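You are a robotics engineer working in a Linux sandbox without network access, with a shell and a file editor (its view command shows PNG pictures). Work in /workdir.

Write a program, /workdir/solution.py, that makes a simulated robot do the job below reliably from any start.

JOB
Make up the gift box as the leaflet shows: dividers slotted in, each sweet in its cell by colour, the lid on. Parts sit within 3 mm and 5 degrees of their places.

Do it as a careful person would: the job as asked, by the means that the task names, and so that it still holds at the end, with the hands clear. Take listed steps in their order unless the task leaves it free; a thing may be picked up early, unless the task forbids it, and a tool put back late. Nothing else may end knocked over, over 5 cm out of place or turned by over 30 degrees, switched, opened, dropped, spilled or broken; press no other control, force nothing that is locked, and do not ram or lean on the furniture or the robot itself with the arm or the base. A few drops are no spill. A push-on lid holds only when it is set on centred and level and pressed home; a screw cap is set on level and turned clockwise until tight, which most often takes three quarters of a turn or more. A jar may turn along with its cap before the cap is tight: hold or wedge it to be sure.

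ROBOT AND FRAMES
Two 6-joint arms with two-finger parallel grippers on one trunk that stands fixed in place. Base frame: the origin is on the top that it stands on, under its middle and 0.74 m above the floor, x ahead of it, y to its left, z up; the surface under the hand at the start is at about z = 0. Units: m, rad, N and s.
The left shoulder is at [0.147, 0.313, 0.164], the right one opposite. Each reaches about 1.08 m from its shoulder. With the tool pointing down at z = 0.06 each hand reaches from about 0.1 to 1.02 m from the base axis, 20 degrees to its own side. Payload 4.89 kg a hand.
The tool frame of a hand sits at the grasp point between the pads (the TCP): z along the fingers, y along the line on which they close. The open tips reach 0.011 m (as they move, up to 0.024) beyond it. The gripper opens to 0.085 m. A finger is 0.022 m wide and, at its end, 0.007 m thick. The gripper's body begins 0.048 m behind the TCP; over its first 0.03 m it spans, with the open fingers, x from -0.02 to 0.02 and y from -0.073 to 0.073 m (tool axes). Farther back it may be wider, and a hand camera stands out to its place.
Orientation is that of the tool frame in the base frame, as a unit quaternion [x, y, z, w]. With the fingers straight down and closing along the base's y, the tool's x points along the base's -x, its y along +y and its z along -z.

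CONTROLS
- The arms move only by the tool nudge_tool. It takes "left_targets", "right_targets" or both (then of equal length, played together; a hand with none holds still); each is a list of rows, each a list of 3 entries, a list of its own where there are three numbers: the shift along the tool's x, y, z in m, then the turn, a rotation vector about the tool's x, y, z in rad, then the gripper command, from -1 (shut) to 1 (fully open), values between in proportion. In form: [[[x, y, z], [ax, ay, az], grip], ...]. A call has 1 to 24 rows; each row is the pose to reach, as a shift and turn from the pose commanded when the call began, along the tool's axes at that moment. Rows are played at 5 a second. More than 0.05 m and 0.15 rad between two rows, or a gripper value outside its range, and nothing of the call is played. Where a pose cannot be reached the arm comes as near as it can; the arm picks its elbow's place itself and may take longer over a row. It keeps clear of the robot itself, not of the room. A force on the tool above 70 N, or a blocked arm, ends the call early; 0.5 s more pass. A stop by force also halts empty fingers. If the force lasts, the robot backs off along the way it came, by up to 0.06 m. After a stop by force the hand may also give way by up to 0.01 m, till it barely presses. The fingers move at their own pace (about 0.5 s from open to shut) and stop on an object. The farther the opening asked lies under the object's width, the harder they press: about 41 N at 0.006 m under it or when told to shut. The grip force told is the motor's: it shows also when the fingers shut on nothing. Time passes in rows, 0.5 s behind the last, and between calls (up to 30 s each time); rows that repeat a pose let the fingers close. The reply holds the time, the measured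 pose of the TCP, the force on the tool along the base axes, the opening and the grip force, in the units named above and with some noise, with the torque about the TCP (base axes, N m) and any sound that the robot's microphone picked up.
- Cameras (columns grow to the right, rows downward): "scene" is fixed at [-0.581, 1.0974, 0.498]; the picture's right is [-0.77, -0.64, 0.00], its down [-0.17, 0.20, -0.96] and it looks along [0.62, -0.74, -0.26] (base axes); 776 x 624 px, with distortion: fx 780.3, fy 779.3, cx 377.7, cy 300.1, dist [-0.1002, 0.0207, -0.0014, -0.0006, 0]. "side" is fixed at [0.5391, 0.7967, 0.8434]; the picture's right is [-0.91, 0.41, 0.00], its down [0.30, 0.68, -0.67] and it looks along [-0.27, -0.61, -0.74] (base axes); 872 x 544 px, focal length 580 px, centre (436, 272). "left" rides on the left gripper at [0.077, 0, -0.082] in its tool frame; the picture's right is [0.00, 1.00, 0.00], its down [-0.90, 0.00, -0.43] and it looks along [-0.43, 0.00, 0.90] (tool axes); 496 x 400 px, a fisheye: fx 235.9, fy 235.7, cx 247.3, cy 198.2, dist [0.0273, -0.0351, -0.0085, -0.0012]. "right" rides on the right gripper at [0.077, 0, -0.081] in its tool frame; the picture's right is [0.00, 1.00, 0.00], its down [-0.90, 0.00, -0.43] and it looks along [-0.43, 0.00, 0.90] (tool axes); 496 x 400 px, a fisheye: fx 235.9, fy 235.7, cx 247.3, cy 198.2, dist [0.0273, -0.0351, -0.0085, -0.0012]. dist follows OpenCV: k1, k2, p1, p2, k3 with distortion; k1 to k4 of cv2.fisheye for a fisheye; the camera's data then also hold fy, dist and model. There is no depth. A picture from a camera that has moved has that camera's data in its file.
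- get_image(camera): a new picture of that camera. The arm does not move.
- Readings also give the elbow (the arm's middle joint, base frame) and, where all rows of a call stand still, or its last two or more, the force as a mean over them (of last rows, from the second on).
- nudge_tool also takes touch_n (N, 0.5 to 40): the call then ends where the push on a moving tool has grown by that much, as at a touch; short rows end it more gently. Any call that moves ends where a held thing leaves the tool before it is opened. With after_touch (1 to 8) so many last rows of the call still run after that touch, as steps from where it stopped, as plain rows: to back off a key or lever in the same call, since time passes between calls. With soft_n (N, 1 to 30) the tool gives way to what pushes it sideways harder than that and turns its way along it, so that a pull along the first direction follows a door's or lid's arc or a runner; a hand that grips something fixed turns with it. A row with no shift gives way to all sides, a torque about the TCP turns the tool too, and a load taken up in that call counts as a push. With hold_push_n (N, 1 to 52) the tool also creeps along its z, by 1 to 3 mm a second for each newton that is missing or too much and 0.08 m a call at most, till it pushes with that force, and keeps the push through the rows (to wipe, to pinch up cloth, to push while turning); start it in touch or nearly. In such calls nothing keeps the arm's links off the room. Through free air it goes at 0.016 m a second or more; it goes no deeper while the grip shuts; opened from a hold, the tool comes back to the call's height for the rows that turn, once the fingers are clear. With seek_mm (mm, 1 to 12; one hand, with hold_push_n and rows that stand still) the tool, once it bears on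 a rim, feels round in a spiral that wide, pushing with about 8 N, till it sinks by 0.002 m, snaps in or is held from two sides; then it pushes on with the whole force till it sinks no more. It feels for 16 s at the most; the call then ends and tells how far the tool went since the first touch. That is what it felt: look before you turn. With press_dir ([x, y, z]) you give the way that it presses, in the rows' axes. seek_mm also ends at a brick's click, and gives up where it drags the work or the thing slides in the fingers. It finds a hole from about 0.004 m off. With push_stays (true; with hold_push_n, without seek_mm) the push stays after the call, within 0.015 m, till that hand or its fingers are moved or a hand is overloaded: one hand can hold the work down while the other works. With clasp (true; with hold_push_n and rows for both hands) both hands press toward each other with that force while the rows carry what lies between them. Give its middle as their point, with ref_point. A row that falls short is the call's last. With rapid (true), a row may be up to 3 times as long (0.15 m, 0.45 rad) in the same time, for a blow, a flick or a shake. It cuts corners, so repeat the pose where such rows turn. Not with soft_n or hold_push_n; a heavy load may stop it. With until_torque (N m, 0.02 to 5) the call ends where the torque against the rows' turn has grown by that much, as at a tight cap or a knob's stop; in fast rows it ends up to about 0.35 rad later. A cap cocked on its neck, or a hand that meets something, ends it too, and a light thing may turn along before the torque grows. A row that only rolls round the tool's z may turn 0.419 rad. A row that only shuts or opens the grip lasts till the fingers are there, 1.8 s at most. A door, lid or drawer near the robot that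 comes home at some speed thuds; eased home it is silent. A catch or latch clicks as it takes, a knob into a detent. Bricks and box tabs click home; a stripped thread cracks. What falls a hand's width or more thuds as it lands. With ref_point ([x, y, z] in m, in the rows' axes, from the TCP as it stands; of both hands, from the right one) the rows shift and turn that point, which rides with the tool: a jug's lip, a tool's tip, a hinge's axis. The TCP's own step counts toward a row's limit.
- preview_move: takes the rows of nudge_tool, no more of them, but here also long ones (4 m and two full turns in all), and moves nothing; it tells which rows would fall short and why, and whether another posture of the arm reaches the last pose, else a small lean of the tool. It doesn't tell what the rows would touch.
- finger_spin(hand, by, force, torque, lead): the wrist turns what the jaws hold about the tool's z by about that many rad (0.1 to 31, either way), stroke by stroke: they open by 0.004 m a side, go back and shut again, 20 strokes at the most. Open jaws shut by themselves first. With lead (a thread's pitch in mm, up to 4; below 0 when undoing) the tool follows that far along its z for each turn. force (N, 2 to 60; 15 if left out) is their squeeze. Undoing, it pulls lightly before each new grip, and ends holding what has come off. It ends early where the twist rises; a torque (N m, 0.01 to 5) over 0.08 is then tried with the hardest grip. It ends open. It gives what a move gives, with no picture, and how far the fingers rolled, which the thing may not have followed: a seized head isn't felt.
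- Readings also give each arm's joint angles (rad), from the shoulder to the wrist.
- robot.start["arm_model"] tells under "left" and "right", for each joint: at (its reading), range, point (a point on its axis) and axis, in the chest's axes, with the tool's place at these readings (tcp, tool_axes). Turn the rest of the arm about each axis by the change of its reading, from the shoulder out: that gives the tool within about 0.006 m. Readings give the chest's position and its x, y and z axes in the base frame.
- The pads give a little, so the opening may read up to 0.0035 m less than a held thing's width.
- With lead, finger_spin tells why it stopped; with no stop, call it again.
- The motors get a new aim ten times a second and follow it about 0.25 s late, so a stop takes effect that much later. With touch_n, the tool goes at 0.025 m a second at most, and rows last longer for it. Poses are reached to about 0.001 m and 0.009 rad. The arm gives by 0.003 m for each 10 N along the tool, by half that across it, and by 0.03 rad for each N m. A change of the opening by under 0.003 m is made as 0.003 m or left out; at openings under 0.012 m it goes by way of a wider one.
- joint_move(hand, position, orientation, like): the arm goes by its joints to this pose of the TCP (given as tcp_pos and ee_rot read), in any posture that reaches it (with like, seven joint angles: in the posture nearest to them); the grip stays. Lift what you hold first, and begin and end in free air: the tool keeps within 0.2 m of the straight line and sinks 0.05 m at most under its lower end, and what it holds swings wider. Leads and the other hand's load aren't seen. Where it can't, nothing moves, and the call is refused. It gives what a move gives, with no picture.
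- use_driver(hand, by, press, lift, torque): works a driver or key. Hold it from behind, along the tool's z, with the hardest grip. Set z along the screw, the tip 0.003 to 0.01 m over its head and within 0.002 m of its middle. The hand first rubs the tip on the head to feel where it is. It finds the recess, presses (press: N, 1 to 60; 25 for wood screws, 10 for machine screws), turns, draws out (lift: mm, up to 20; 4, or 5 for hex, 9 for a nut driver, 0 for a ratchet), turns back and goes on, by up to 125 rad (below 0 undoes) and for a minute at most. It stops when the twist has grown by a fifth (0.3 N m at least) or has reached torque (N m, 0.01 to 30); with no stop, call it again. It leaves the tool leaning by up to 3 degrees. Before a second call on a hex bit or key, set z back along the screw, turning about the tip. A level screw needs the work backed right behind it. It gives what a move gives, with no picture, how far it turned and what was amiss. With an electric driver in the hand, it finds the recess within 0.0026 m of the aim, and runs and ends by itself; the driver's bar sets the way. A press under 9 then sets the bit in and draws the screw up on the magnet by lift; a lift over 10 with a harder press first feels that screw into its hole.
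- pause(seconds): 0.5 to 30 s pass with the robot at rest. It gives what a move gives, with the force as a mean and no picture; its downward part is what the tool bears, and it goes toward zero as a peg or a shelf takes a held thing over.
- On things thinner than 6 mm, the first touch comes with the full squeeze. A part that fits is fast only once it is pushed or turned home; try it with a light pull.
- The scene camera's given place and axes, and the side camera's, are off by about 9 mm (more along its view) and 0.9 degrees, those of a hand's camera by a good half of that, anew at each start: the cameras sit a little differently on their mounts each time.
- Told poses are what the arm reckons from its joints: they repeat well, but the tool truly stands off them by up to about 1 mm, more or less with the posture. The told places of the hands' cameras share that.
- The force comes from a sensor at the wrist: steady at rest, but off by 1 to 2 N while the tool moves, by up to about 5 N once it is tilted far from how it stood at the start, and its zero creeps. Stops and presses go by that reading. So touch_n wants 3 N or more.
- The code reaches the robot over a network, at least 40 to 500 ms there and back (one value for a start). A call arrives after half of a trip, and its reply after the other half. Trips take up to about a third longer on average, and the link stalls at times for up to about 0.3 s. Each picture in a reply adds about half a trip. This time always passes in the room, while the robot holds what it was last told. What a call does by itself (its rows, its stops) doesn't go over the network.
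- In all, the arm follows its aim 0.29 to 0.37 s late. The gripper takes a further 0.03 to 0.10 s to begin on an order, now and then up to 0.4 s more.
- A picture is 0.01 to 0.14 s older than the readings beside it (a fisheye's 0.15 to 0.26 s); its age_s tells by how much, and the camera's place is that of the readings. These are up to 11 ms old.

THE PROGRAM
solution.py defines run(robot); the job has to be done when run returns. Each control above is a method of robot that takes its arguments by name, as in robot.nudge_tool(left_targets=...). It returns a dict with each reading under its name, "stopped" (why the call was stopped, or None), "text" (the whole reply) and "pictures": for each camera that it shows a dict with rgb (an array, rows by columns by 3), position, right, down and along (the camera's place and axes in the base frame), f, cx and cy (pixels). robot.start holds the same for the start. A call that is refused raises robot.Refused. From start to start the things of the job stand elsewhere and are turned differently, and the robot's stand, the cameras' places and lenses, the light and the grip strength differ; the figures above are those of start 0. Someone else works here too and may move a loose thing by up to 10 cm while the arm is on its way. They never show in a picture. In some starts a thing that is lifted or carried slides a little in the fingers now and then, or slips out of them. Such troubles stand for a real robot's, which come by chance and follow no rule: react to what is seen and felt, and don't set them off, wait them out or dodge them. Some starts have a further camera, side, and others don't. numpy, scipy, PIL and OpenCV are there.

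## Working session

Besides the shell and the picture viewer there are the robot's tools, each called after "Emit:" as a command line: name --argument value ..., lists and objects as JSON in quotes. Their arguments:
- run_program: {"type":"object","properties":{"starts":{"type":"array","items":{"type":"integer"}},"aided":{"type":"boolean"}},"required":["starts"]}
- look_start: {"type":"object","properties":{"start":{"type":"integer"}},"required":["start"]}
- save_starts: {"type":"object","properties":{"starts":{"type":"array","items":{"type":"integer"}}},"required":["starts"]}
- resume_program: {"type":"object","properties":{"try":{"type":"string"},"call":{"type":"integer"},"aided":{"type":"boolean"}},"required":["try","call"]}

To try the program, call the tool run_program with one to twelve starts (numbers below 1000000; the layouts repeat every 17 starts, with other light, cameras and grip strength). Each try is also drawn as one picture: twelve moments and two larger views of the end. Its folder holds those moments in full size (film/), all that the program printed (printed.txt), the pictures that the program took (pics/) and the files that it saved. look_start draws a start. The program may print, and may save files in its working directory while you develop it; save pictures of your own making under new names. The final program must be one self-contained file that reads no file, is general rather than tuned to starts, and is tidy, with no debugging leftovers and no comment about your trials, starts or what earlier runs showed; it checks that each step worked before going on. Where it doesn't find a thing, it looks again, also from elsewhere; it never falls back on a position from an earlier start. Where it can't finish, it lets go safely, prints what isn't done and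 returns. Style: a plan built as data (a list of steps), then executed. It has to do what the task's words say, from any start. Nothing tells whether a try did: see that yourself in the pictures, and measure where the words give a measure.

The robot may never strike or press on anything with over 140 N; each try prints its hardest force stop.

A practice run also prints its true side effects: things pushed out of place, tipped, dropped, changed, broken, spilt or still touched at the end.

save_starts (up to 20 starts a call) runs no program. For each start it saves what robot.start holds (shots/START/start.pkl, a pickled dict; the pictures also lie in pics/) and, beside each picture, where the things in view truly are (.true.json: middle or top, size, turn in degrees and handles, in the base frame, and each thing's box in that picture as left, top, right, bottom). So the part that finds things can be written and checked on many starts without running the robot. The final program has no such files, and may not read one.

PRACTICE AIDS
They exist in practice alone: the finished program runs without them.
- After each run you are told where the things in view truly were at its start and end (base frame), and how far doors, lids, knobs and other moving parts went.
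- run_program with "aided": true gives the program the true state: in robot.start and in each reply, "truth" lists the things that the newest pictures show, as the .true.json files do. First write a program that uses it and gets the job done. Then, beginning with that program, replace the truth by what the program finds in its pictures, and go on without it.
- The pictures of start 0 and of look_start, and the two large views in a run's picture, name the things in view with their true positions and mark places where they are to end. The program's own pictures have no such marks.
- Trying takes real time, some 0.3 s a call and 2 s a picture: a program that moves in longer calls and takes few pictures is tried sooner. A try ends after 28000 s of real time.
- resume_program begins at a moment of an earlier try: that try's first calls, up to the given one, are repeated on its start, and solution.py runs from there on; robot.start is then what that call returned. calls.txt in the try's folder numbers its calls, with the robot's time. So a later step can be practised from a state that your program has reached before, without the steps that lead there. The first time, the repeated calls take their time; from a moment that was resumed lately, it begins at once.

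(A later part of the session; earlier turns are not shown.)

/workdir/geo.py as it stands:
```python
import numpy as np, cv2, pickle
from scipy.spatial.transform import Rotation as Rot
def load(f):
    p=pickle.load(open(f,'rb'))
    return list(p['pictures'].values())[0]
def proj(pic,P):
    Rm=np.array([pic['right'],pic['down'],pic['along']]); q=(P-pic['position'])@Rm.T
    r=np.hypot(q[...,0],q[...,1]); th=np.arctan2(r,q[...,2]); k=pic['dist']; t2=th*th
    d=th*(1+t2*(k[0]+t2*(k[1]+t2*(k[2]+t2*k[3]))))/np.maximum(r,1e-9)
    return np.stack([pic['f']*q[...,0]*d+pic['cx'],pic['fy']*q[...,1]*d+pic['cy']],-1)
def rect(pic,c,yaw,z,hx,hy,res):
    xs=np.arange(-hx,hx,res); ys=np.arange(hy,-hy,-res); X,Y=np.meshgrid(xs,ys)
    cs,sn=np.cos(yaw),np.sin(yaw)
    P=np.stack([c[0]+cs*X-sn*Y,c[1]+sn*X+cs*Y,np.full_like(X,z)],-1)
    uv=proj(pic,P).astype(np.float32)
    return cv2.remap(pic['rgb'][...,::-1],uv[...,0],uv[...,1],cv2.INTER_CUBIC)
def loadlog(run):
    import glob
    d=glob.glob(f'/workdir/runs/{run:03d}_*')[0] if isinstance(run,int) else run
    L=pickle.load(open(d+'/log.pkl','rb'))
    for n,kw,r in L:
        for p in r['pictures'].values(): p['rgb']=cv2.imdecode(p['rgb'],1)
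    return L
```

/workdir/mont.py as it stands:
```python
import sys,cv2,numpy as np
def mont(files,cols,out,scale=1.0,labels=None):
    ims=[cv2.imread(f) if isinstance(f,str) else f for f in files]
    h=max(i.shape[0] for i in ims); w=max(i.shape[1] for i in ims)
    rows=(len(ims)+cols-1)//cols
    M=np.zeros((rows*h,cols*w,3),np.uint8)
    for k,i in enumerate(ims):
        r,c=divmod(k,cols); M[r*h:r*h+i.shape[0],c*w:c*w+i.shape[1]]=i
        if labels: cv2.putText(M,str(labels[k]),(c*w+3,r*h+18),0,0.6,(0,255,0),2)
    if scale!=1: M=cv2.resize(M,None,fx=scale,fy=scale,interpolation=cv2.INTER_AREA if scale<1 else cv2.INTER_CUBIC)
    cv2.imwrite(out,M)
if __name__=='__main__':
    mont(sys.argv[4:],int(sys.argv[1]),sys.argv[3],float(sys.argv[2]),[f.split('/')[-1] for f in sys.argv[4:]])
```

Emit:
run_program --starts '[0,2,3,4,5,6,8,9,10,12,15,16]' --aided true

```text
start 0: the program ran to its end; ended at 1334 s after 872 calls; force stops 0; side effects: none; picture: runs/018_start0/film.png
truly, at the start (base frame, m): wooden gift box middle [0.345, 0.048, 0.023], turned 8.0 degrees; long divider middle [0.138, -0.176, 0.02], turned -95.0 degrees; short divider middle [0.206, -0.181, 0.02], turned -95.0 degrees; long divider middle [0.172, -0.178, 0.02], turned -95.0 degrees; short divider middle [0.24, -0.184, 0.02], turned -95.0 degrees; pink mochi sweet middle [0.45, 0.407, 0.02], turned -90.0 degrees; green mochi sweet middle [0.376, 0.48, 0.02], turned -53.0 degrees; purple mochi sweet middle [0.303, 0.332, 0.02], turned -16.0 degrees; white mochi sweet middle [0.376, 0.406, 0.02], turned 21.0 degrees; yellow mochi sweet middle [0.302, 0.48, 0.02], turned 58.0 degrees; white mochi sweet middle [0.451, 0.333, 0.02], turned 95.0 degrees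; purple mochi sweet middle [0.377, 0.332, 0.02], turned 132.0 degrees; green mochi sweet middle [0.302, 0.406, 0.02], turned 169.0 degrees; pink mochi sweet middle [0.45, 0.481, 0.02], turned -154.0 degrees; clear lid middle [0.48, -0.245, 0.016], turned 9.0 degrees; gift box leaflet middle [0.625, 0.159, 0.133], turned -89.0 degrees
truly, at the end (base frame, m): wooden gift box middle [0.348, 0.049, 0.023], turned 9.0 degrees; long divider middle [0.353, 0.018, 0.018], turned -171.0 degrees; short divider middle [0.383, 0.054, 0.018], turned -81.0 degrees; long divider middle [0.344, 0.079, 0.018], turned -172.0 degrees; short divider middle [0.314, 0.043, 0.018], turned -82.0 degrees; pink mochi sweet middle [0.27, 0.099, 0.022], turned -150.0 degrees; green mochi sweet middle [0.338, 0.11, 0.022], turned -28.0 degrees; purple mochi sweet middle [0.287, -0.024, 0.022], turned -147.0 degrees; white mochi sweet middle [0.417, 0.058, 0.022], turned -43.0 degrees; yellow mochi sweet middle [0.349, 0.048, 0.022], turned -30.0 degrees; white mochi sweet middle [0.278, 0.038, 0.022], turned 86.0 degrees; purple mochi sweet middle [0.407, 0.12, 0.022], turned -176.0 degrees; green mochi sweet middle [0.357, -0.012, 0.022], turned 56.0 degrees; pink mochi sweet middle [0.427, -0.003, 0.022], turned 135.0 degrees; clear lid middle [0.348, 0.048, 0.056], turned 9.0 degrees; sweets tray middle [0.376, 0.406, 0.006], turned -90.0 degrees
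slot in the second long divider: it has slipped out of the right hand
slot in the second long divider: the long divider is not where it was seen
slot in the second long divider: the fingers did not get hold of it
put the green sweet in row 3, cell 2: the left fingers were stopped: stopped in row 3 (left hand): the held thing left the tool; the commanded pose is now the measured one
The gift box is made up.

start 2: the program ran to its end; ended at 1244 s after 800 calls; force stops 0; side effects: none; picture: runs/018_start2/film.png
truly, at the start (base frame, m): wooden gift box middle [0.325, 0.047, 0.023], turned -84.0 degrees; long divider middle [0.062, -0.184, 0.02], turned -77.0 degrees; short divider middle [0.128, -0.169, 0.02], turned -77.0 degrees; long divider middle [0.095, -0.177, 0.02], turned -77.0 degrees; short divider middle [0.161, -0.162, 0.02], turned -77.0 degrees; pink mochi sweet middle [0.392, 0.344, 0.02], turned -90.0 degrees; green mochi sweet middle [0.319, 0.418, 0.02], turned -53.0 degrees; purple mochi sweet middle [0.244, 0.271, 0.02], turned -16.0 degrees; white mochi sweet middle [0.318, 0.344, 0.02], turned 21.0 degrees; yellow mochi sweet middle [0.245, 0.419, 0.02], turned 58.0 degrees; white mochi sweet middle [0.392, 0.27, 0.02], turned 95.0 degrees; purple mochi sweet middle [0.318, 0.27, 0.02], turned 132.0 degrees; green mochi sweet middle [0.244, 0.345, 0.02], turned 169.0 degrees; pink mochi sweet middle [0.393, 0.418, 0.02], turned -154.0 degrees; clear lid middle [0.429, -0.294, 0.016], turned 115.0 degrees; red tape gun middle [0.154, 0.954, 0.029], turned 10.0 degrees
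truly, at the end (base frame, m): wooden gift box middle [0.326, 0.048, 0.023], turned -84.0 degrees; long divider middle [0.295, 0.045, 0.018], turned -84.0 degrees; short divider middle [0.322, 0.083, 0.018], turned -174.0 degrees; long divider middle [0.357, 0.051, 0.018], turned -84.0 degrees; short divider middle [0.33, 0.013, 0.018], turned -174.0 degrees; pink mochi sweet middle [0.38, 0.124, 0.022], turned -56.0 degrees; green mochi sweet middle [0.388, 0.055, 0.022], turned -116.0 degrees; purple mochi sweet middle [0.257, 0.111, 0.022], turned -31.0 degrees; white mochi sweet middle [0.335, -0.021, 0.022], turned -24.0 degrees; yellow mochi sweet middle [0.326, 0.048, 0.022], turned 4.0 degrees; white mochi sweet middle [0.318, 0.117, 0.022], turned 143.0 degrees; purple mochi sweet middle [0.396, -0.015, 0.022], turned 103.0 degrees; green mochi sweet middle [0.264, 0.04, 0.022], turned 15.0 degrees; pink mochi sweet middle [0.272, -0.028, 0.022], turned 48.0 degrees; clear lid middle [0.326, 0.048, 0.056], turned -83.0 degrees; sweets tray middle [0.318, 0.344, 0.006], turned -90.0 degrees
The gift box is made up.

start 3: the program ran to its end; ended at 1144 s after 797 calls; force stops 0; side effects: none; picture: runs/018_start3/film.png
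truly, at the start (base frame, m): wooden gift box middle [0.332, -0.114, 0.023], turned -83.0 degrees; long divider middle [0.218, -0.401, 0.02], turned -94.0 degrees; short divider middle [0.286, -0.406, 0.02], turned -94.0 degrees; long divider middle [0.252, -0.403, 0.02], turned -94.0 degrees; short divider middle [0.32, -0.408, 0.02], turned -94.0 degrees; pink mochi sweet middle [0.325, 0.18, 0.02], turned -111.0 degrees; green mochi sweet middle [0.281, 0.276, 0.02], turned -74.0 degrees; purple mochi sweet middle [0.16, 0.163, 0.02], turned -37.0 degrees; white mochi sweet middle [0.255, 0.206, 0.02], turned 0.0 degrees; yellow mochi sweet middle [0.212, 0.302, 0.02], turned 37.0 degrees; white mochi sweet middle [0.299, 0.111, 0.02], turned 74.0 degrees; purple mochi sweet middle [0.229, 0.137, 0.02], turned 111.0 degrees; green mochi sweet middle [0.186, 0.233, 0.02], turned 148.0 degrees; pink mochi sweet middle [0.351, 0.25, 0.02], turned -175.0 degrees; clear lid middle [0.491, -0.45, 0.016], turned 89.0 degrees; gift box leaflet middle [0.592, -0.059, 0.133], turned -85.0 degrees
truly, at the end (base frame, m): wooden gift box middle [0.333, -0.114, 0.023], turned -83.0 degrees; long divider middle [0.364, -0.11, 0.018], turned -83.0 degrees; short divider middle [0.329, -0.079, 0.018], turned 7.0 degrees; long divider middle [0.303, -0.118, 0.018], turned -83.0 degrees; short divider middle [0.338, -0.149, 0.018], turned -173.0 degrees; pink mochi sweet middle [0.386, -0.037, 0.022], turned -122.0 degrees; green mochi sweet middle [0.395, -0.107, 0.022], turned -103.0 degrees; purple mochi sweet middle [0.264, -0.052, 0.022], turned -131.0 degrees; white mochi sweet middle [0.342, -0.183, 0.022], turned -12.0 degrees; yellow mochi sweet middle [0.334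, -0.114, 0.022], turned 24.0 degrees; white mochi sweet middle [0.325, -0.044, 0.022], turned 74.0 degrees; purple mochi sweet middle [0.403, -0.175, 0.022], turned 115.0 degrees; green mochi sweet middle [0.272, -0.122, 0.022], turned 50.0 degrees; pink mochi sweet middle [0.281, -0.19, 0.022], turned 58.0 degrees; clear lid middle [0.333, -0.114, 0.056], turned -83.0 degrees; divider holder middle [0.27, -0.404, 0.009], turned -93.0 degrees
The gift box is made up.

start 4: the program ran to its end; ended at 1074 s after 755 calls; force stops 0; side effects: none; picture: runs/018_start4/film.png
truly, at the start (base frame, m): wooden gift box middle [0.327, -0.093, 0.023], turned -86.0 degrees; long divider middle [0.193, -0.391, 0.02], turned -105.0 degrees; short divider middle [0.259, -0.409, 0.02], turned -105.0 degrees; long divider middle [0.226, -0.4, 0.02], turned -105.0 degrees; short divider middle [0.292, -0.418, 0.02], turned -105.0 degrees; pink mochi sweet middle [0.364, 0.168, 0.02], turned -104.0 degrees; green mochi sweet middle [0.311, 0.258, 0.02], turned -67.0 degrees; purple mochi sweet middle [0.203, 0.133, 0.02], turned -30.0 degrees; white mochi sweet middle [0.293, 0.187, 0.02], turned 7.0 degrees; yellow mochi sweet middle [0.239, 0.277, 0.02], turned 44.0 degrees; white mochi sweet middle [0.346, 0.097, 0.02], turned 81.0 degrees; purple mochi sweet middle [0.274, 0.115, 0.02], turned 118.0 degrees; green mochi sweet middle [0.221, 0.205, 0.02], turned 155.0 degrees; pink mochi sweet middle [0.383, 0.24, 0.02], turned -168.0 degrees; clear lid middle [0.564, -0.355, 0.016], turned -173.0 degrees; gift box leaflet middle [0.589, 0.03, 0.133], turned -90.0 degrees
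truly, at the end (base frame, m): wooden gift box middle [0.327, -0.094, 0.023], turned -86.0 degrees; long divider middle [0.358, -0.092, 0.018], turned -86.0 degrees; short divider middle [0.325, -0.059, 0.018], turned -176.0 degrees; long divider middle [0.297, -0.096, 0.018], turned -86.0 degrees; short divider middle [0.33, -0.129, 0.018], turned -176.0 degrees; pink mochi sweet middle [0.384, -0.021, 0.022], turned -118.0 degrees; green mochi sweet middle [0.389, -0.09, 0.022], turned -95.0 degrees; purple mochi sweet middle [0.26, -0.029, 0.022], turned -128.0 degrees; white mochi sweet middle [0.332, -0.165, 0.022], turned -6.0 degrees; yellow mochi sweet middle [0.328, -0.095, 0.022], turned 30.0 degrees; white mochi sweet middle [0.324, -0.025, 0.022], turned 77.0 degrees; purple mochi sweet middle [0.394, -0.159, 0.022], turned 118.0 degrees; green mochi sweet middle [0.266, -0.099, 0.022], turned 41.0 degrees; pink mochi sweet middle [0.27, -0.169, 0.022], turned 62.0 degrees; clear lid middle [0.327, -0.095, 0.056], turned -86.0 degrees; divider holder middle [0.242, -0.405, 0.009], turned -105.0 degrees
The gift box is made up.

start 5: the program ran to its end; ended at 1434 s after 784 calls; force stops 0; side effects: none; picture: runs/018_start5/film.png
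truly, at the start (base frame, m): wooden gift box middle [0.36, 0.01, 0.023], turned -90.0 degrees; long divider middle [0.206, -0.213, 0.02], turned -110.0 degrees; short divider middle [0.27, -0.236, 0.02], turned -110.0 degrees; long divider middle [0.238, -0.224, 0.02], turned -110.0 degrees; short divider middle [0.302, -0.247, 0.02], turned -110.0 degrees; pink mochi sweet middle [0.403, 0.281, 0.02], turned -112.0 degrees; green mochi sweet middle [0.362, 0.377, 0.02], turned -75.0 degrees; purple mochi sweet middle [0.238, 0.266, 0.02], turned -38.0 degrees; white mochi sweet middle [0.334, 0.308, 0.02], turned -1.0 degrees; yellow mochi sweet middle [0.293, 0.404, 0.02], turned 36.0 degrees; white mochi sweet middle [0.376, 0.212, 0.02], turned 73.0 degrees; purple mochi sweet middle [0.307, 0.239, 0.02], turned 110.0 degrees; green mochi sweet middle [0.266, 0.335, 0.02], turned 147.0 degrees; pink mochi sweet middle [0.43, 0.35, 0.02], turned -176.0 degrees; clear lid middle [0.499, -0.303, 0.016], turned -110.0 degrees; gift box leaflet middle [0.611, 0.079, 0.133], turned -88.0 degrees
truly, at the end (base frame, m): wooden gift box middle [0.361, 0.009, 0.023], turned -90.0 degrees; long divider middle [0.33, 0.009, 0.018], turned -90.0 degrees; short divider middle [0.361, 0.044, 0.018], turned -180.0 degrees; long divider middle [0.392, 0.009, 0.018], turned -90.0 degrees; short divider middle [0.361, -0.025, 0.018], turned -180.0 degrees; pink mochi sweet middle [0.423, 0.08, 0.022], turned -71.0 degrees; green mochi sweet middle [0.298, 0.009, 0.022], turned -131.0 degrees; purple mochi sweet middle [0.423, -0.06, 0.022], turned -55.0 degrees; white mochi sweet middle [0.36, 0.079, 0.022], turned 35.0 degrees; yellow mochi sweet middle [0.361, 0.009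, 0.022], turned -19.0 degrees; white mochi sweet middle [0.362, -0.061, 0.022], turned 48.0 degrees; purple mochi sweet middle [0.299, 0.08, 0.022], turned 160.0 degrees; green mochi sweet middle [0.423, 0.009, 0.022], turned 111.0 degrees; pink mochi sweet middle [0.299, -0.061, 0.022], turned 34.0 degrees; clear lid middle [0.361, 0.009, 0.056], turned -90.0 degrees; sweets tray middle [0.334, 0.308, 0.006], turned -112.0 degrees
The gift box is made up.

start 6: the program ran to its end; ended at 1136 s after 799 calls; force stops 0; side effects: none; picture: runs/018_start6/film.png
truly, at the start (base frame, m): wooden gift box middle [0.293, 0.046, 0.023], turned 90.0 degrees; long divider middle [0.169, -0.218, 0.02], turned -126.0 degrees; short divider middle [0.224, -0.258, 0.02], turned -126.0 degrees; long divider middle [0.197, -0.238, 0.02], turned -126.0 degrees; short divider middle [0.251, -0.279, 0.02], turned -126.0 degrees; pink mochi sweet middle [0.396, 0.32, 0.02], turned -90.0 degrees; green mochi sweet middle [0.322, 0.394, 0.02], turned -53.0 degrees; purple mochi sweet middle [0.249, 0.245, 0.02], turned -16.0 degrees; white mochi sweet middle [0.322, 0.32, 0.02], turned 21.0 degrees; yellow mochi sweet middle [0.248, 0.393, 0.02], turned 58.0 degrees; white mochi sweet middle [0.397, 0.246, 0.02], turned 95.0 degrees; purple mochi sweet middle [0.323, 0.246, 0.02], turned 132.0 degrees; green mochi sweet middle [0.248, 0.319, 0.02], turned 169.0 degrees; pink mochi sweet middle [0.396, 0.394, 0.02], turned -154.0 degrees; clear lid middle [0.479, -0.328, 0.016], turned 67.0 degrees; gift box leaflet middle [0.569, 0.105, 0.133], turned -88.0 degrees
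truly, at the end (base frame, m): wooden gift box middle [0.294, 0.048, 0.023], turned 91.0 degrees; long divider middle [0.325, 0.048, 0.018], turned -90.0 degrees; short divider middle [0.294, 0.083, 0.018], turned -179.0 degrees; long divider middle [0.263, 0.048, 0.018], turned -90.0 degrees; short divider middle [0.295, 0.013, 0.018], turned -179.0 degrees; pink mochi sweet middle [0.233, -0.022, 0.022], turned 124.0 degrees; green mochi sweet middle [0.233, 0.047, 0.022], turned -115.0 degrees; purple mochi sweet middle [0.356, -0.021, 0.022], turned -42.0 degrees; white mochi sweet middle [0.294, 0.118, 0.022], turned 54.0 degrees; yellow mochi sweet middle [0.294, 0.048, 0.022], turned 7.0 degrees; white mochi sweet middle [0.295, -0.022, 0.022], turned 65.0 degrees; purple mochi sweet middle [0.232, 0.118, 0.022], turned 102.0 degrees; green mochi sweet middle [0.356, 0.049, 0.022], turned 138.0 degrees; pink mochi sweet middle [0.356, 0.118, 0.022], turned -133.0 degrees; clear lid middle [0.294, 0.048, 0.056], turned 91.0 degrees; sweets tray middle [0.322, 0.32, 0.006], turned -90.0 degrees
slot in the first long divider: no long divider was found
The gift box is made up.

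start 8: the program ran to its end; ended at 1238 s after 820 calls; force stops 0; side effects: none; picture: runs/018_start8/film.png
truly, at the start (base frame, m): wooden gift box middle [0.357, -0.065, 0.023], turned -88.0 degrees; long divider middle [0.268, -0.312, 0.02], turned -86.0 degrees; short divider middle [0.336, -0.308, 0.02], turned -86.0 degrees; long divider middle [0.302, -0.31, 0.02], turned -86.0 degrees; short divider middle [0.37, -0.305, 0.02], turned -86.0 degrees; pink mochi sweet middle [0.331, 0.215, 0.02], turned -89.0 degrees; green mochi sweet middle [0.256, 0.287, 0.02], turned -52.0 degrees; purple mochi sweet middle [0.185, 0.138, 0.02], turned -15.0 degrees; white mochi sweet middle [0.257, 0.213, 0.02], turned 22.0 degrees; yellow mochi sweet middle [0.182, 0.286, 0.02], turned 59.0 degrees; white mochi sweet middle [0.333, 0.141, 0.02], turned 96.0 degrees; purple mochi sweet middle [0.259, 0.139, 0.02], turned 133.0 degrees; green mochi sweet middle [0.183, 0.212, 0.02], turned 170.0 degrees; pink mochi sweet middle [0.33, 0.289, 0.02], turned -153.0 degrees; clear lid middle [0.598, -0.417, 0.016], turned 0.0 degrees; gift box leaflet middle [0.622, -0.069, 0.133], turned -88.0 degrees
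truly, at the end (base frame, m): wooden gift box middle [0.359, -0.061, 0.023], turned -87.0 degrees; long divider middle [0.328, -0.063, 0.018], turned -87.0 degrees; short divider middle [0.357, -0.027, 0.018], turned 3.0 degrees; long divider middle [0.39, -0.06, 0.018], turned 93.0 degrees; short divider middle [0.36, -0.097, 0.018], turned 3.0 degrees; pink mochi sweet middle [0.417, 0.012, 0.022], turned -111.0 degrees; green mochi sweet middle [0.297, -0.065, 0.022], turned -175.0 degrees; purple mochi sweet middle [0.294, 0.007, 0.022], turned -10.0 degrees; white mochi sweet middle [0.363, -0.131, 0.022], turned 6.0 degrees; yellow mochi sweet middle [0.359, -0.062, 0.022], turned 51.0 degrees; white mochi sweet middle [0.356, 0.009, 0.022], turned 85.0 degrees; purple mochi sweet middle [0.425, -0.129, 0.022], turned 130.0 degrees; green mochi sweet middle [0.421, -0.059, 0.022], turned 170.0 degrees; pink mochi sweet middle [0.3, -0.135, 0.022], turned 68.0 degrees; clear lid middle [0.359, -0.062, 0.056], turned 93.0 degrees; divider holder middle [0.318, -0.309, 0.009], turned -86.0 degrees
The gift box is made up.

start 9: the program ran to its end; ended at 1303 s after 825 calls; force stops 0; side effects: none; picture: runs/018_start9/film.png
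truly, at the start (base frame, m): wooden gift box middle [0.352, -0.095, 0.023], turned 91.0 degrees; long divider middle [0.211, -0.371, 0.02], turned -57.0 degrees; short divider middle [0.268, -0.334, 0.02], turned -57.0 degrees; long divider middle [0.239, -0.353, 0.02], turned -57.0 degrees; short divider middle [0.297, -0.316, 0.02], turned -57.0 degrees; pink mochi sweet middle [0.331, 0.216, 0.02], turned -90.0 degrees; green mochi sweet middle [0.257, 0.291, 0.02], turned -53.0 degrees; purple mochi sweet middle [0.182, 0.143, 0.02], turned -16.0 degrees; white mochi sweet middle [0.257, 0.217, 0.02], turned 21.0 degrees; yellow mochi sweet middle [0.183, 0.291, 0.02], turned 58.0 degrees; white mochi sweet middle [0.33, 0.142, 0.02], turned 95.0 degrees; purple mochi sweet middle [0.256, 0.143, 0.02], turned 132.0 degrees; green mochi sweet middle [0.183, 0.217, 0.02], turned 169.0 degrees; pink mochi sweet middle [0.331, 0.29, 0.02], turned -154.0 degrees; clear lid middle [0.52, -0.396, 0.016], turned -43.0 degrees; gift box leaflet middle [0.611, -0.011, 0.133], turned -89.0 degrees
truly, at the end (base frame, m): wooden gift box middle [0.352, -0.095, 0.023], turned 91.0 degrees; long divider middle [0.321, -0.095, 0.018], turned 91.0 degrees; short divider middle [0.352, -0.06, 0.018], turned 1.0 degrees; long divider middle [0.383, -0.094, 0.018], turned 91.0 degrees; short divider middle [0.352, -0.129, 0.018], turned 1.0 degrees; pink mochi sweet middle [0.414, -0.024, 0.022], turned -114.0 degrees; green mochi sweet middle [0.415, -0.094, 0.022], turned -82.0 degrees; purple mochi sweet middle [0.288, -0.026, 0.022], turned -117.0 degrees; white mochi sweet middle [0.354, -0.165, 0.022], turned 1.0 degrees; yellow mochi sweet middle [0.352, -0.095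, 0.022], turned 46.0 degrees; white mochi sweet middle [0.351, -0.025, 0.022], turned 83.0 degrees; purple mochi sweet middle [0.415, -0.164, 0.022], turned 126.0 degrees; green mochi sweet middle [0.29, -0.096, 0.022], turned 64.0 degrees; pink mochi sweet middle [0.291, -0.166, 0.022], turned 64.0 degrees; clear lid middle [0.352, -0.095, 0.056], turned 91.0 degrees; divider holder middle [0.254, -0.343, 0.009], turned -58.0 degrees
The gift box is made up.

start 10: the program ran to its end; ended at 1600 s after 815 calls; force stops 0; side effects: none; picture: runs/018_start10/film.png
truly, at the start (base frame, m): wooden gift box middle [0.288, 0.025, 0.023], turned -173.0 degrees; long divider middle [0.184, -0.215, 0.02], turned -108.0 degrees; short divider middle [0.249, -0.236, 0.02], turned -108.0 degrees; long divider middle [0.217, -0.226, 0.02], turned -108.0 degrees; short divider middle [0.281, -0.246, 0.02], turned -108.0 degrees; pink mochi sweet middle [0.356, 0.334, 0.02], turned -74.0 degrees; green mochi sweet middle [0.265, 0.385, 0.02], turned -37.0 degrees; purple mochi sweet middle [0.234, 0.222, 0.02], turned 0.0 degrees; white mochi sweet middle [0.285, 0.314, 0.02], turned 37.0 degrees; yellow mochi sweet middle [0.194, 0.365, 0.02], turned 74.0 degrees; white mochi sweet middle [0.376, 0.262, 0.02], turned 111.0 degrees; purple mochi sweet middle [0.305, 0.242, 0.02], turned 148.0 degrees; green mochi sweet middle [0.214, 0.293, 0.02], turned -175.0 degrees; pink mochi sweet middle [0.336, 0.405, 0.02], turned -138.0 degrees; clear lid middle [0.478, -0.356, 0.016], turned 61.0 degrees; gift box leaflet middle [0.573, 0.111, 0.133], turned -88.0 degrees
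truly, at the end (base frame, m): wooden gift box middle [0.353, 0.02, 0.023], turned -173.0 degrees; long divider middle [0.357, -0.011, 0.018], turned -173.0 degrees; short divider middle [0.388, 0.025, 0.018], turned -83.0 degrees; long divider middle [0.349, 0.051, 0.018], turned -173.0 degrees; short divider middle [0.319, 0.016, 0.018], turned -83.0 degrees; pink mochi sweet middle [0.277, 0.073, 0.022], turned -128.0 degrees; green mochi sweet middle [0.346, 0.082, 0.022], turned 10.0 degrees; purple mochi sweet middle [0.292, -0.05, 0.022], turned -104.0 degrees; white mochi sweet middle [0.423, 0.029, 0.022], turned -18.0 degrees; yellow mochi sweet middle [0.353, 0.021, 0.022], turned 33.0 degrees; white mochi sweet middle [0.284, 0.011, 0.022], turned 71.0 degrees; purple mochi sweet middle [0.415, 0.09, 0.022], turned -144.0 degrees; green mochi sweet middle [0.361, -0.041, 0.022], turned 155.0 degrees; pink mochi sweet middle [0.43, -0.033, 0.022], turned 124.0 degrees; clear lid middle [0.353, 0.019, 0.056], turned 7.0 degrees; sweets tray middle [0.285, 0.314, 0.006], turned -74.0 degrees
look at the box with the left hand: the pictures of the box do not agree
The gift box is made up.

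start 12: the program ran to its end; ended at 1285 s after 926 calls; force stops 0; side effects: none; picture: runs/018_start12/film.png
truly, at the start (base frame, m): wooden gift box middle [0.345, -0.125, 0.023], turned 175.0 degrees; long divider middle [0.215, -0.398, 0.02], turned -96.0 degrees; short divider middle [0.283, -0.406, 0.02], turned -96.0 degrees; long divider middle [0.249, -0.402, 0.02], turned -96.0 degrees; short divider middle [0.316, -0.409, 0.02], turned -96.0 degrees; pink mochi sweet middle [0.396, 0.228, 0.02], turned -80.0 degrees; green mochi sweet middle [0.31, 0.287, 0.02], turned -43.0 degrees; purple mochi sweet middle [0.264, 0.128, 0.02], turned -6.0 degrees; white mochi sweet middle [0.323, 0.214, 0.02], turned 31.0 degrees; yellow mochi sweet middle [0.237, 0.274, 0.02], turned 68.0 degrees; white mochi sweet middle [0.41, 0.155, 0.02], turned 105.0 degrees; purple mochi sweet middle [0.337, 0.142, 0.02], turned 142.0 degrees; green mochi sweet middle [0.251, 0.201, 0.02], turned 179.0 degrees; pink mochi sweet middle [0.383, 0.301, 0.02], turned -144.0 degrees; clear lid middle [0.512, -0.418, 0.016], turned -61.0 degrees; gift box leaflet middle [0.594, -0.005, 0.133], turned -94.0 degrees
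truly, at the end (base frame, m): wooden gift box middle [0.34, -0.123, 0.023], turned 175.0 degrees; long divider middle [0.342, -0.092, 0.018], turned -5.0 degrees; short divider middle [0.305, -0.12, 0.018], turned -95.0 degrees; long divider middle [0.337, -0.154, 0.018], turned -5.0 degrees; short divider middle [0.374, -0.126, 0.018], turned -95.0 degrees; pink mochi sweet middle [0.276, -0.056, 0.022], turned -126.0 degrees; green mochi sweet middle [0.346, -0.061, 0.022], turned 3.0 degrees; purple mochi sweet middle [0.266, -0.179, 0.022], turned -105.0 degrees; white mochi sweet middle [0.271, -0.118, 0.022], turned -11.0 degrees; yellow mochi sweet middle [0.34, -0.124, 0.022], turned 32.0 degrees; white mochi sweet middle [0.41, -0.129, 0.022], turned 66.0 degrees; purple mochi sweet middle [0.415, -0.067, 0.022], turned -147.0 degrees; green mochi sweet middle [0.336, -0.187, 0.022], turned 145.0 degrees; pink mochi sweet middle [0.404, -0.191, 0.022], turned 158.0 degrees; clear lid middle [0.34, -0.124, 0.056], turned -5.0 degrees; divider holder middle [0.266, -0.404, 0.009], turned -96.0 degrees
slot in the first short divider: the short divider is out of reach
put the white sweet in row 2, cell 3: the white sweet is not where it was seen
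The gift box is made up.

start 15: the program ran to its end; ended at 1307 s after 847 calls; force stops 0; side effects: none; picture: runs/018_start15/film.png
truly, at the start (base frame, m): wooden gift box middle [0.33, 0.005, 0.023], turned -98.0 degrees; long divider middle [0.197, -0.277, 0.02], turned -113.0 degrees; short divider middle [0.259, -0.304, 0.02], turned -113.0 degrees; long divider middle [0.228, -0.291, 0.02], turned -113.0 degrees; short divider middle [0.29, -0.318, 0.02], turned -113.0 degrees; pink mochi sweet middle [0.363, 0.329, 0.02], turned -88.0 degrees; green mochi sweet middle [0.286, 0.399, 0.02], turned -51.0 degrees; purple mochi sweet middle [0.218, 0.248, 0.02], turned -14.0 degrees; white mochi sweet middle [0.289, 0.325, 0.02], turned 23.0 degrees; yellow mochi sweet middle [0.212, 0.396, 0.02], turned 60.0 degrees; white mochi sweet middle [0.366, 0.255, 0.02], turned 97.0 degrees; purple mochi sweet middle [0.292, 0.252, 0.02], turned 134.0 degrees; green mochi sweet middle [0.215, 0.322, 0.02], turned 171.0 degrees; pink mochi sweet middle [0.36, 0.403, 0.02], turned -152.0 degrees; clear lid middle [0.471, -0.295, 0.016], turned -81.0 degrees; gift box leaflet middle [0.582, 0.084, 0.133], turned -92.0 degrees
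truly, at the end (base frame, m): wooden gift box middle [0.332, 0.006, 0.023], turned -98.0 degrees; long divider middle [0.301, 0.011, 0.018], turned -98.0 degrees; short divider middle [0.337, 0.041, 0.018], turned 172.0 degrees; long divider middle [0.362, 0.002, 0.018], turned -98.0 degrees; short divider middle [0.326, -0.029, 0.018], turned 172.0 degrees; pink mochi sweet middle [0.261, -0.055, 0.022], turned -143.0 degrees; green mochi sweet middle [0.271, 0.014, 0.022], turned -117.0 degrees; purple mochi sweet middle [0.383, -0.072, 0.022], turned -37.0 degrees; white mochi sweet middle [0.342, 0.075, 0.022], turned 44.0 degrees; yellow mochi sweet middle [0.332, 0.006, 0.022], turned -2.0 degrees; white mochi sweet middle [0.322, -0.063, 0.022], turned 57.0 degrees; purple mochi sweet middle [0.28, 0.084, 0.022], turned 173.0 degrees; green mochi sweet middle [0.393, -0.002, 0.022], turned 132.0 degrees; pink mochi sweet middle [0.403, 0.067, 0.022], turned -144.0 degrees; clear lid middle [0.332, 0.006, 0.056], turned 82.0 degrees; sweets tray middle [0.289, 0.325, 0.006], turned -88.0 degrees
The gift box is made up.

start 16: the program ran to its end; ended at 1303 s after 805 calls; force stops 0; side effects: none; picture: runs/018_start16/film.png
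truly, at the start (base frame, m): wooden gift box middle [0.289, -0.004, 0.023], turned -169.0 degrees; long divider middle [0.193, -0.279, 0.02], turned -73.0 degrees; short divider middle [0.258, -0.26, 0.02], turned -73.0 degrees; long divider middle [0.225, -0.269, 0.02], turned -73.0 degrees; short divider middle [0.291, -0.25, 0.02], turned -73.0 degrees; pink mochi sweet middle [0.416, 0.32, 0.02], turned -97.0 degrees; green mochi sweet middle [0.351, 0.402, 0.02], turned -60.0 degrees; purple mochi sweet middle [0.26, 0.263, 0.02], turned -23.0 degrees; white mochi sweet middle [0.342, 0.328, 0.02], turned 14.0 degrees; yellow mochi sweet middle [0.277, 0.41, 0.02], turned 51.0 degrees; white mochi sweet middle [0.407, 0.246, 0.02], turned 88.0 degrees; purple mochi sweet middle [0.334, 0.255, 0.02], turned 125.0 degrees; green mochi sweet middle [0.269, 0.337, 0.02], turned 162.0 degrees; pink mochi sweet middle [0.424, 0.393, 0.02], turned -161.0 degrees; clear lid middle [0.539, -0.372, 0.016], turned 109.0 degrees; gift box leaflet middle [0.614, 0.092, 0.133], turned -91.0 degrees
truly, at the end (base frame, m): wooden gift box middle [0.289, -0.004, 0.023], turned -169.0 degrees; long divider middle [0.283, 0.026, 0.018], turned -169.0 degrees; short divider middle [0.324, 0.003, 0.018], turned 101.0 degrees; long divider middle [0.296, -0.034, 0.018], turned -169.0 degrees; short divider middle [0.255, -0.011, 0.018], turned 101.0 degrees; pink mochi sweet middle [0.208, 0.042, 0.022], turned 140.0 degrees; green mochi sweet middle [0.277, 0.057, 0.022], turned -123.0 degrees; purple mochi sweet middle [0.233, -0.079, 0.022], turned -133.0 degrees; white mochi sweet middle [0.358, 0.01, 0.022], turned -34.0 degrees; yellow mochi sweet middle [0.289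, -0.004, 0.022], turned -6.0 degrees; white mochi sweet middle [0.221, -0.018, 0.022], turned -22.0 degrees; purple mochi sweet middle [0.345, 0.071, 0.022], turned 92.0 degrees; green mochi sweet middle [0.301, -0.064, 0.022], turned 124.0 degrees; pink mochi sweet middle [0.37, -0.051, 0.022], turned 143.0 degrees; clear lid middle [0.289, -0.005, 0.056], turned -168.0 degrees; sweets tray middle [0.342, 0.328, 0.006], turned -97.0 degrees
The gift box is made up.
```

```bash
cd /workdir && cp solution.py v/solution_018.py && python3 ev.py runs/018_* && sed -n '/second long/,/first short/p' runs/018_start0/notes.txt | grep -v sink | cut -c1-140
```

```text
runs/018_start0 868 873 div[4] 1.1 sweet[9] 2.0 lid[1] 1.0 OK
runs/018_start10 811 816 div[4] 0.8 sweet[9] 1.0 lid[1] 1.0 OK
runs/018_start12 922 927 div[4] 0.9 sweet[9] 2.6 lid[1] 1.0 OK
runs/018_start15 843 848 div[4] 1.2 sweet[9] 0.7 lid[1] 0.0 OK
runs/018_start16 801 806 div[4] 1.2 sweet[9] 1.6 lid[1] 1.0 OK
runs/018_start2 796 801 div[4] 0.4 sweet[9] 1.8 lid[1] 0.0 OK
runs/018_start3 793 798 div[4] 0.8 sweet[9] 1.4 lid[1] 0.0 OK
runs/018_start4 751 756 div[4] 0.9 sweet[9] 2.1 lid[1] 1.0 OK
runs/018_start5 780 785 div[4] 1.0 sweet[9] 1.0 lid[1] 0.0 OK
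runs/018_start6 795 800 div[4] 0.6 sweet[9] 1.6 lid[1] 0.0 OK
runs/018_start8 816 821 div[4] 1.3 sweet[9] 1.5 lid[1] 1.0 OK
runs/018_start9 821 826 div[4] 1.2 sweet[9] 1.2 lid[1] 0.0 OK
103 STEP slot in the second long divider
104 grip False [1.5,-0.,0.] [0.,0.,32.] 0.124
106 divider 0.964 [3.,-1.,0.] [0.,0.,-0.]
108 divider 0.950 [0.046,0.089,0.] [0.,0.,-0.]
117 reached [0.456,-0.303,-0.3] 0.140
118 clamp 0.004 37.500
119 TROUBLE it has slipped out of the right hand
123 STEP slot in the second long divider
132 stray long 0.778 -0.439 [152.,-183.8,57.1] [0.,0.4,0.9]
132 stray long 0.597 -3.693 [142.4,-181.5,25.4] [0.1,0.1,-1.]
132 stray short 0.673 -2.286 [241.,-184.8,19.5] [-0.,0.1,-1.]
132 stray short 0.605 2.740 [204.7,-182.6,16.2] [-0.,0.1,1.]
132 stray short 0.602 0.029 [241.3,-184.1,41.4] [-0.,0.,1.]
135 grip False [1.5,-0.2,0.] [-0.,-2.8,32.] 0.038
137 divider 0.476 [1.5,-0.6,0.] [0.,0.,-0.008]
139 divider 0.333 [-0.042,0.157,-0.] [0.,0.,0.001]
139 TROUBLE the long divider is not where it was seen
143 STEP slot in the second long divider
152 stray long 0.774 -0.853 [153.1,-178.9,58.8] [0.,0.4,0.9]
152 stray long 0.581 -3.835 [142.1,-182.,25.] [0.,0.1,-1.]
152 stray short 0.640 -3.107 [204.6,-182.4,16.] [-0.,-0.1,-1.]
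152 stray short 0.599 2.506 [240.9,-184.4,19.] [-0.,-0.,1.]
152 stray short 0.564 -0.128 [241.3,-184.1,41.6] [-0.,0.,1.]
153 grip False [1.5,0.,0.3] [-0.,-3.,-7.8] 0.020
155 divider 0.706 [1.4,-2.7,-0.] [-0.,-0.,0.006]
157 divider 0.630 [-0.161,-0.078,0.] [0.,-0.,-0.001]
166 reached [0.6,0.1,0.5] 0.310
167 clamp 0.000 33.200
167 TROUBLE the fingers did not get hold of it
171 STEP slot in the second long divider
180 stray long 0.798 -0.340 [150.5,-183.6,54.] [0.,0.4,0.9]
180 stray long 0.709 -2.063 [143.9,-181.7,29.] [0.1,0.,-1.]
180 stray short 0.643 -3.192 [204.7,-182.4,16.] [-0.,-0.1,-1.]
180 stray short 0.623 -0.084 [241.3,-184.4,40.9] [0.,0.,1.]
180 stray short 0.599 2.145 [240.8,-184.6,18.7] [-0.,-0.1,1.]
180 stray short 0.526 0.020 [212.2,-181.8,58.3] [-0.,0.2,1.]
183 grip False [1.4,-0.2,-0.] [0.,-0.8,32.2] 0.037
185 divider 0.865 [1.9,1.9,0.] [-0.,0.,0.004]
187 divider 0.794 [0.085,0.041,0.] [-0.,-0.,-0.]
196 reached [-0.148,-0.304,0.232] -0.690
197 clamp 0.004 37.100
202 track 0.884 0.839 [0.354,0.373,0.] 0.001
209 level 4.142 [0.004,-0.001] 10.250
212 track 0.943 0.931 [-1.2,0.2,0.] 0.000
212 held 0.887 [-0.001,0.128,-0.] 0.010
219 wiggle 5
242 home True 5.900 0.087
246 track 0.980 0.968 [-0.428,-0.188,0.] 0.001
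246 seated 0.960 [-0.,0.125,0.]
246 STEP slot in the first short divider
```

```bash
cd /workdir && cat pics.py calls.py; python3 pics.py runs/018_start0 "126:133" 3 1.0; python3 - <<'E'
from dev import *
L=loadlog('runs/018_start0')
for i in range(105,200):
    n,kw,r=L[i]
    if n=='get_image' and r.get('truth'):
        print(i,[(t['centre'],t['yaw'],t['tilt'],t['foot_top_z']) for t in r['truth'] if 'long' in t['name'] and t['centre'][0]<0.25])
E
```

```text
import sys
from geo import *; from mont import mont
def pics(run):
    L=loadlog(run); return [(i,list(r['pictures'].values())[0]['rgb'][...,::-1].copy()) for i,(n,kw,r) in enumerate(L) if n=='get_image']
if __name__=='__main__':
    run=int(sys.argv[1]) if sys.argv[1].isdigit() else sys.argv[1]
    P=pics(run); print([i for i,_ in P])
    sel=eval('P['+sys.argv[2]+']') if ':' in sys.argv[2] else [p for p in P if p[0] in eval('['+sys.argv[2]+']')]
    mont([p[1] for p in sel],int(sys.argv[3]) if len(sys.argv)>3 else 4,sys.argv[5] if len(sys.argv)>5 else 'v/a.png',float(sys.argv[4]) if len(sys.argv)>4 else 1,[p[0] for p in sel])
import sys
from dev import *
np.set_printoptions(precision=1,suppress=True,linewidth=200)
L=loadlog(sys.argv[1]); side=sys.argv[4]; p=[np.array(r[side+"_tcp_pos"])*1000 for n,kw,r in L[:int(sys.argv[2])+1] if side+"_tcp_pos" in r][-1]
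for i in range(int(sys.argv[2]),int(sys.argv[3])+1):
    n,kw,r=L[i]
    if n=='get_image': 
        if r.get('truth'):
            t=min(r['truth'],key=lambda t:np.linalg.norm(np.array(t['centre'])-p/1000+0.02*UP)); print(i,'img',t['name'][:12],t['centre'],t['yaw'],t['tilt'],t['foot_top_z'])
        continue
    if n=='preview_move': print(i,'preview',r['text'][:150]); continue
    p=np.array(r[side+'_tcp_pos'])*1000; P=Pose.of(toolof(r,side),0); rows=kw.get(side+'_targets',[])
    print(i,n[:5],len(rows),'g%.4f'%((rows[-1][2]+1)*0.0425) if rows else '',p,'yaw %.2f lean %.2f'%(P.yaw,P.lean),r[side+'_wrist_force'],r[side+'_width'],r[side+'_grip_force'],(r['stopped'] or '')[:60],r.get('sound',''),[k for k in r if 'sound' in k or 'hear' in k])
[7, 9, 11, 13, 15, 19, 21, 23, 25, 27, 30, 33, 36, 38, 53, 68, 103, 106, 108, 126, 129, 132, 137, 139, 146, 149, 152, 155, 157, 174, 177, 180, 185, 187, 202, 212, 246, 249, 252, 255, 257, 271, 287, 328, 331, 333, 347, 362, 402, 407, 410, 413, 416, 419, 421, 430, 448, 452, 454, 463, 480, 483, 485, 493, 511, 514, 516, 525, 544, 548, 550, 562, 580, 583, 585, 594, 613, 616, 618, 628, 645, 652, 654, 684, 686, 700, 703, 706, 709, 712, 714, 723, 741, 744, 746, 753, 771, 773, 776, 778, 780, 798, 800, 802, 804, 806, 808, 811, 814, 816, 818, 825, 828, 830, 845, 868]
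106 [([0.138, -0.176, 0.02], -95.0, 0, [0.008, 0.032])]
108 [([0.138, -0.176, 0.02], -95.0, 0, [0.008, 0.032])]
126 [([0.142, -0.18, 0.025], -97.0, 4, [0.006, 0.044])]
129 [([0.142, -0.18, 0.025], -97.0, 4, [0.006, 0.044])]
132 [([0.142, -0.18, 0.025], -97.0, 4, [0.006, 0.044])]
137 [([0.142, -0.18, 0.025], -97.0, 4, [0.006, 0.044])]
139 [([0.142, -0.18, 0.025], -97.0, 4, [0.006, 0.044])]
146 [([0.142, -0.18, 0.025], -97.0, 4, [0.006, 0.044])]
149 [([0.142, -0.18, 0.025], -97.0, 4, [0.006, 0.044])]
152 [([0.142, -0.18, 0.025], -97.0, 4, [0.006, 0.044])]
155 [([0.142, -0.18, 0.025], -97.0, 4, [0.006, 0.044])]
157 [([0.142, -0.18, 0.025], -97.0, 4, [0.006, 0.044])]
174 [([0.142, -0.18, 0.025], -97.0, 4, [0.006, 0.044])]
177 [([0.142, -0.18, 0.025], -97.0, 4, [0.006, 0.044])]
180 [([0.142, -0.18, 0.025], -97.0, 4, [0.006, 0.044])]
185 [([0.142, -0.18, 0.025], -97.0, 4, [0.006, 0.044])]
187 [([0.142, -0.18, 0.025], -97.0, 4, [0.006, 0.044])]Traceback (most recent call last):
  File "/workdir/pics.py", line 9, in <module>
    mont([p[1] for p in sel],int(sys.argv[3]) if len(sys.argv)>3 else 4,sys.argv[5] if len(sys.argv)>5 else 'v/a.png',float(sys.argv[4]) if len(sys.argv)>4 else 1,[p[0] for p in sel])
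    ~~~~^^^^^^^^^^^^^^^^^^^^^^^^^^^^^^^^^^^^^^^^^^^^^^^^^^^^^^^^^^^^^^^^^^^^^^^^^^^^^^^^^^^^^^^^^^^^^^^^^^^^^^^^^^^^^^^^^^^^^^^^^^^^^^^^^^^^^^^^^^^^^^^^^^^^^^^^^^^^^^^^^^^^^^^^^^^^^^^
  File "/workdir/mont.py", line 4, in mont
    h=max(i.shape[0] for i in ims); w=max(i.shape[1] for i in ims)
ValueError: max() iterable argument is empty
```

View /workdir/v/a.png

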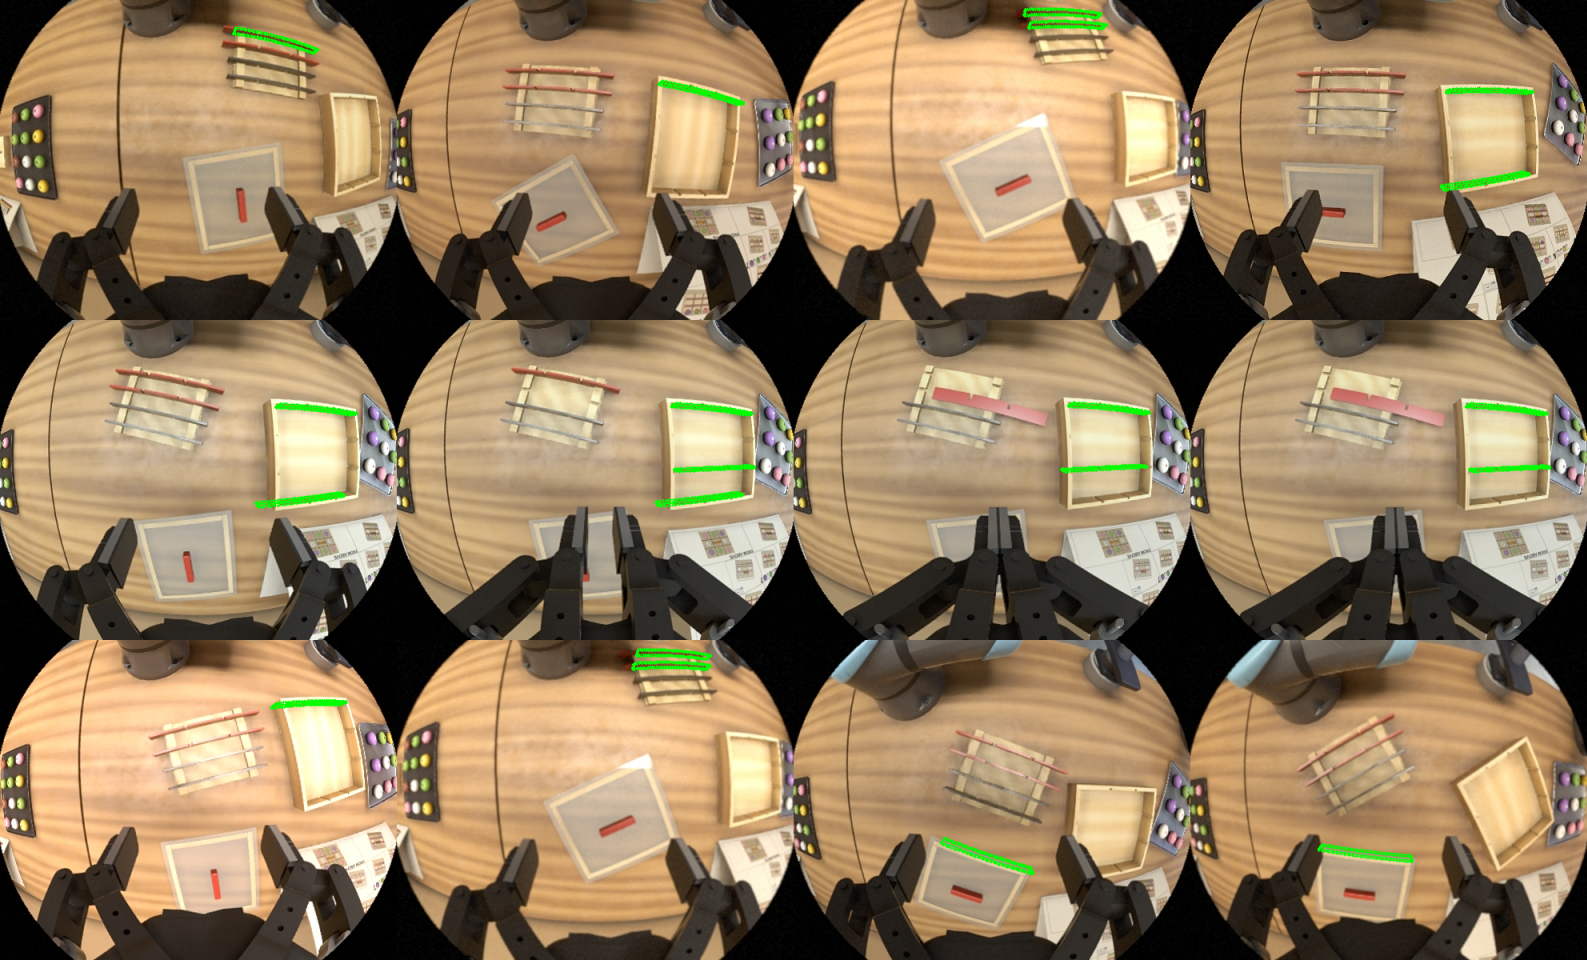

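```bash
cd /workdir && python3 pics.py runs/018_start0 "126,129,132,137,139,185" 3 1.0 >/dev/null
```

```text
(no output)
```

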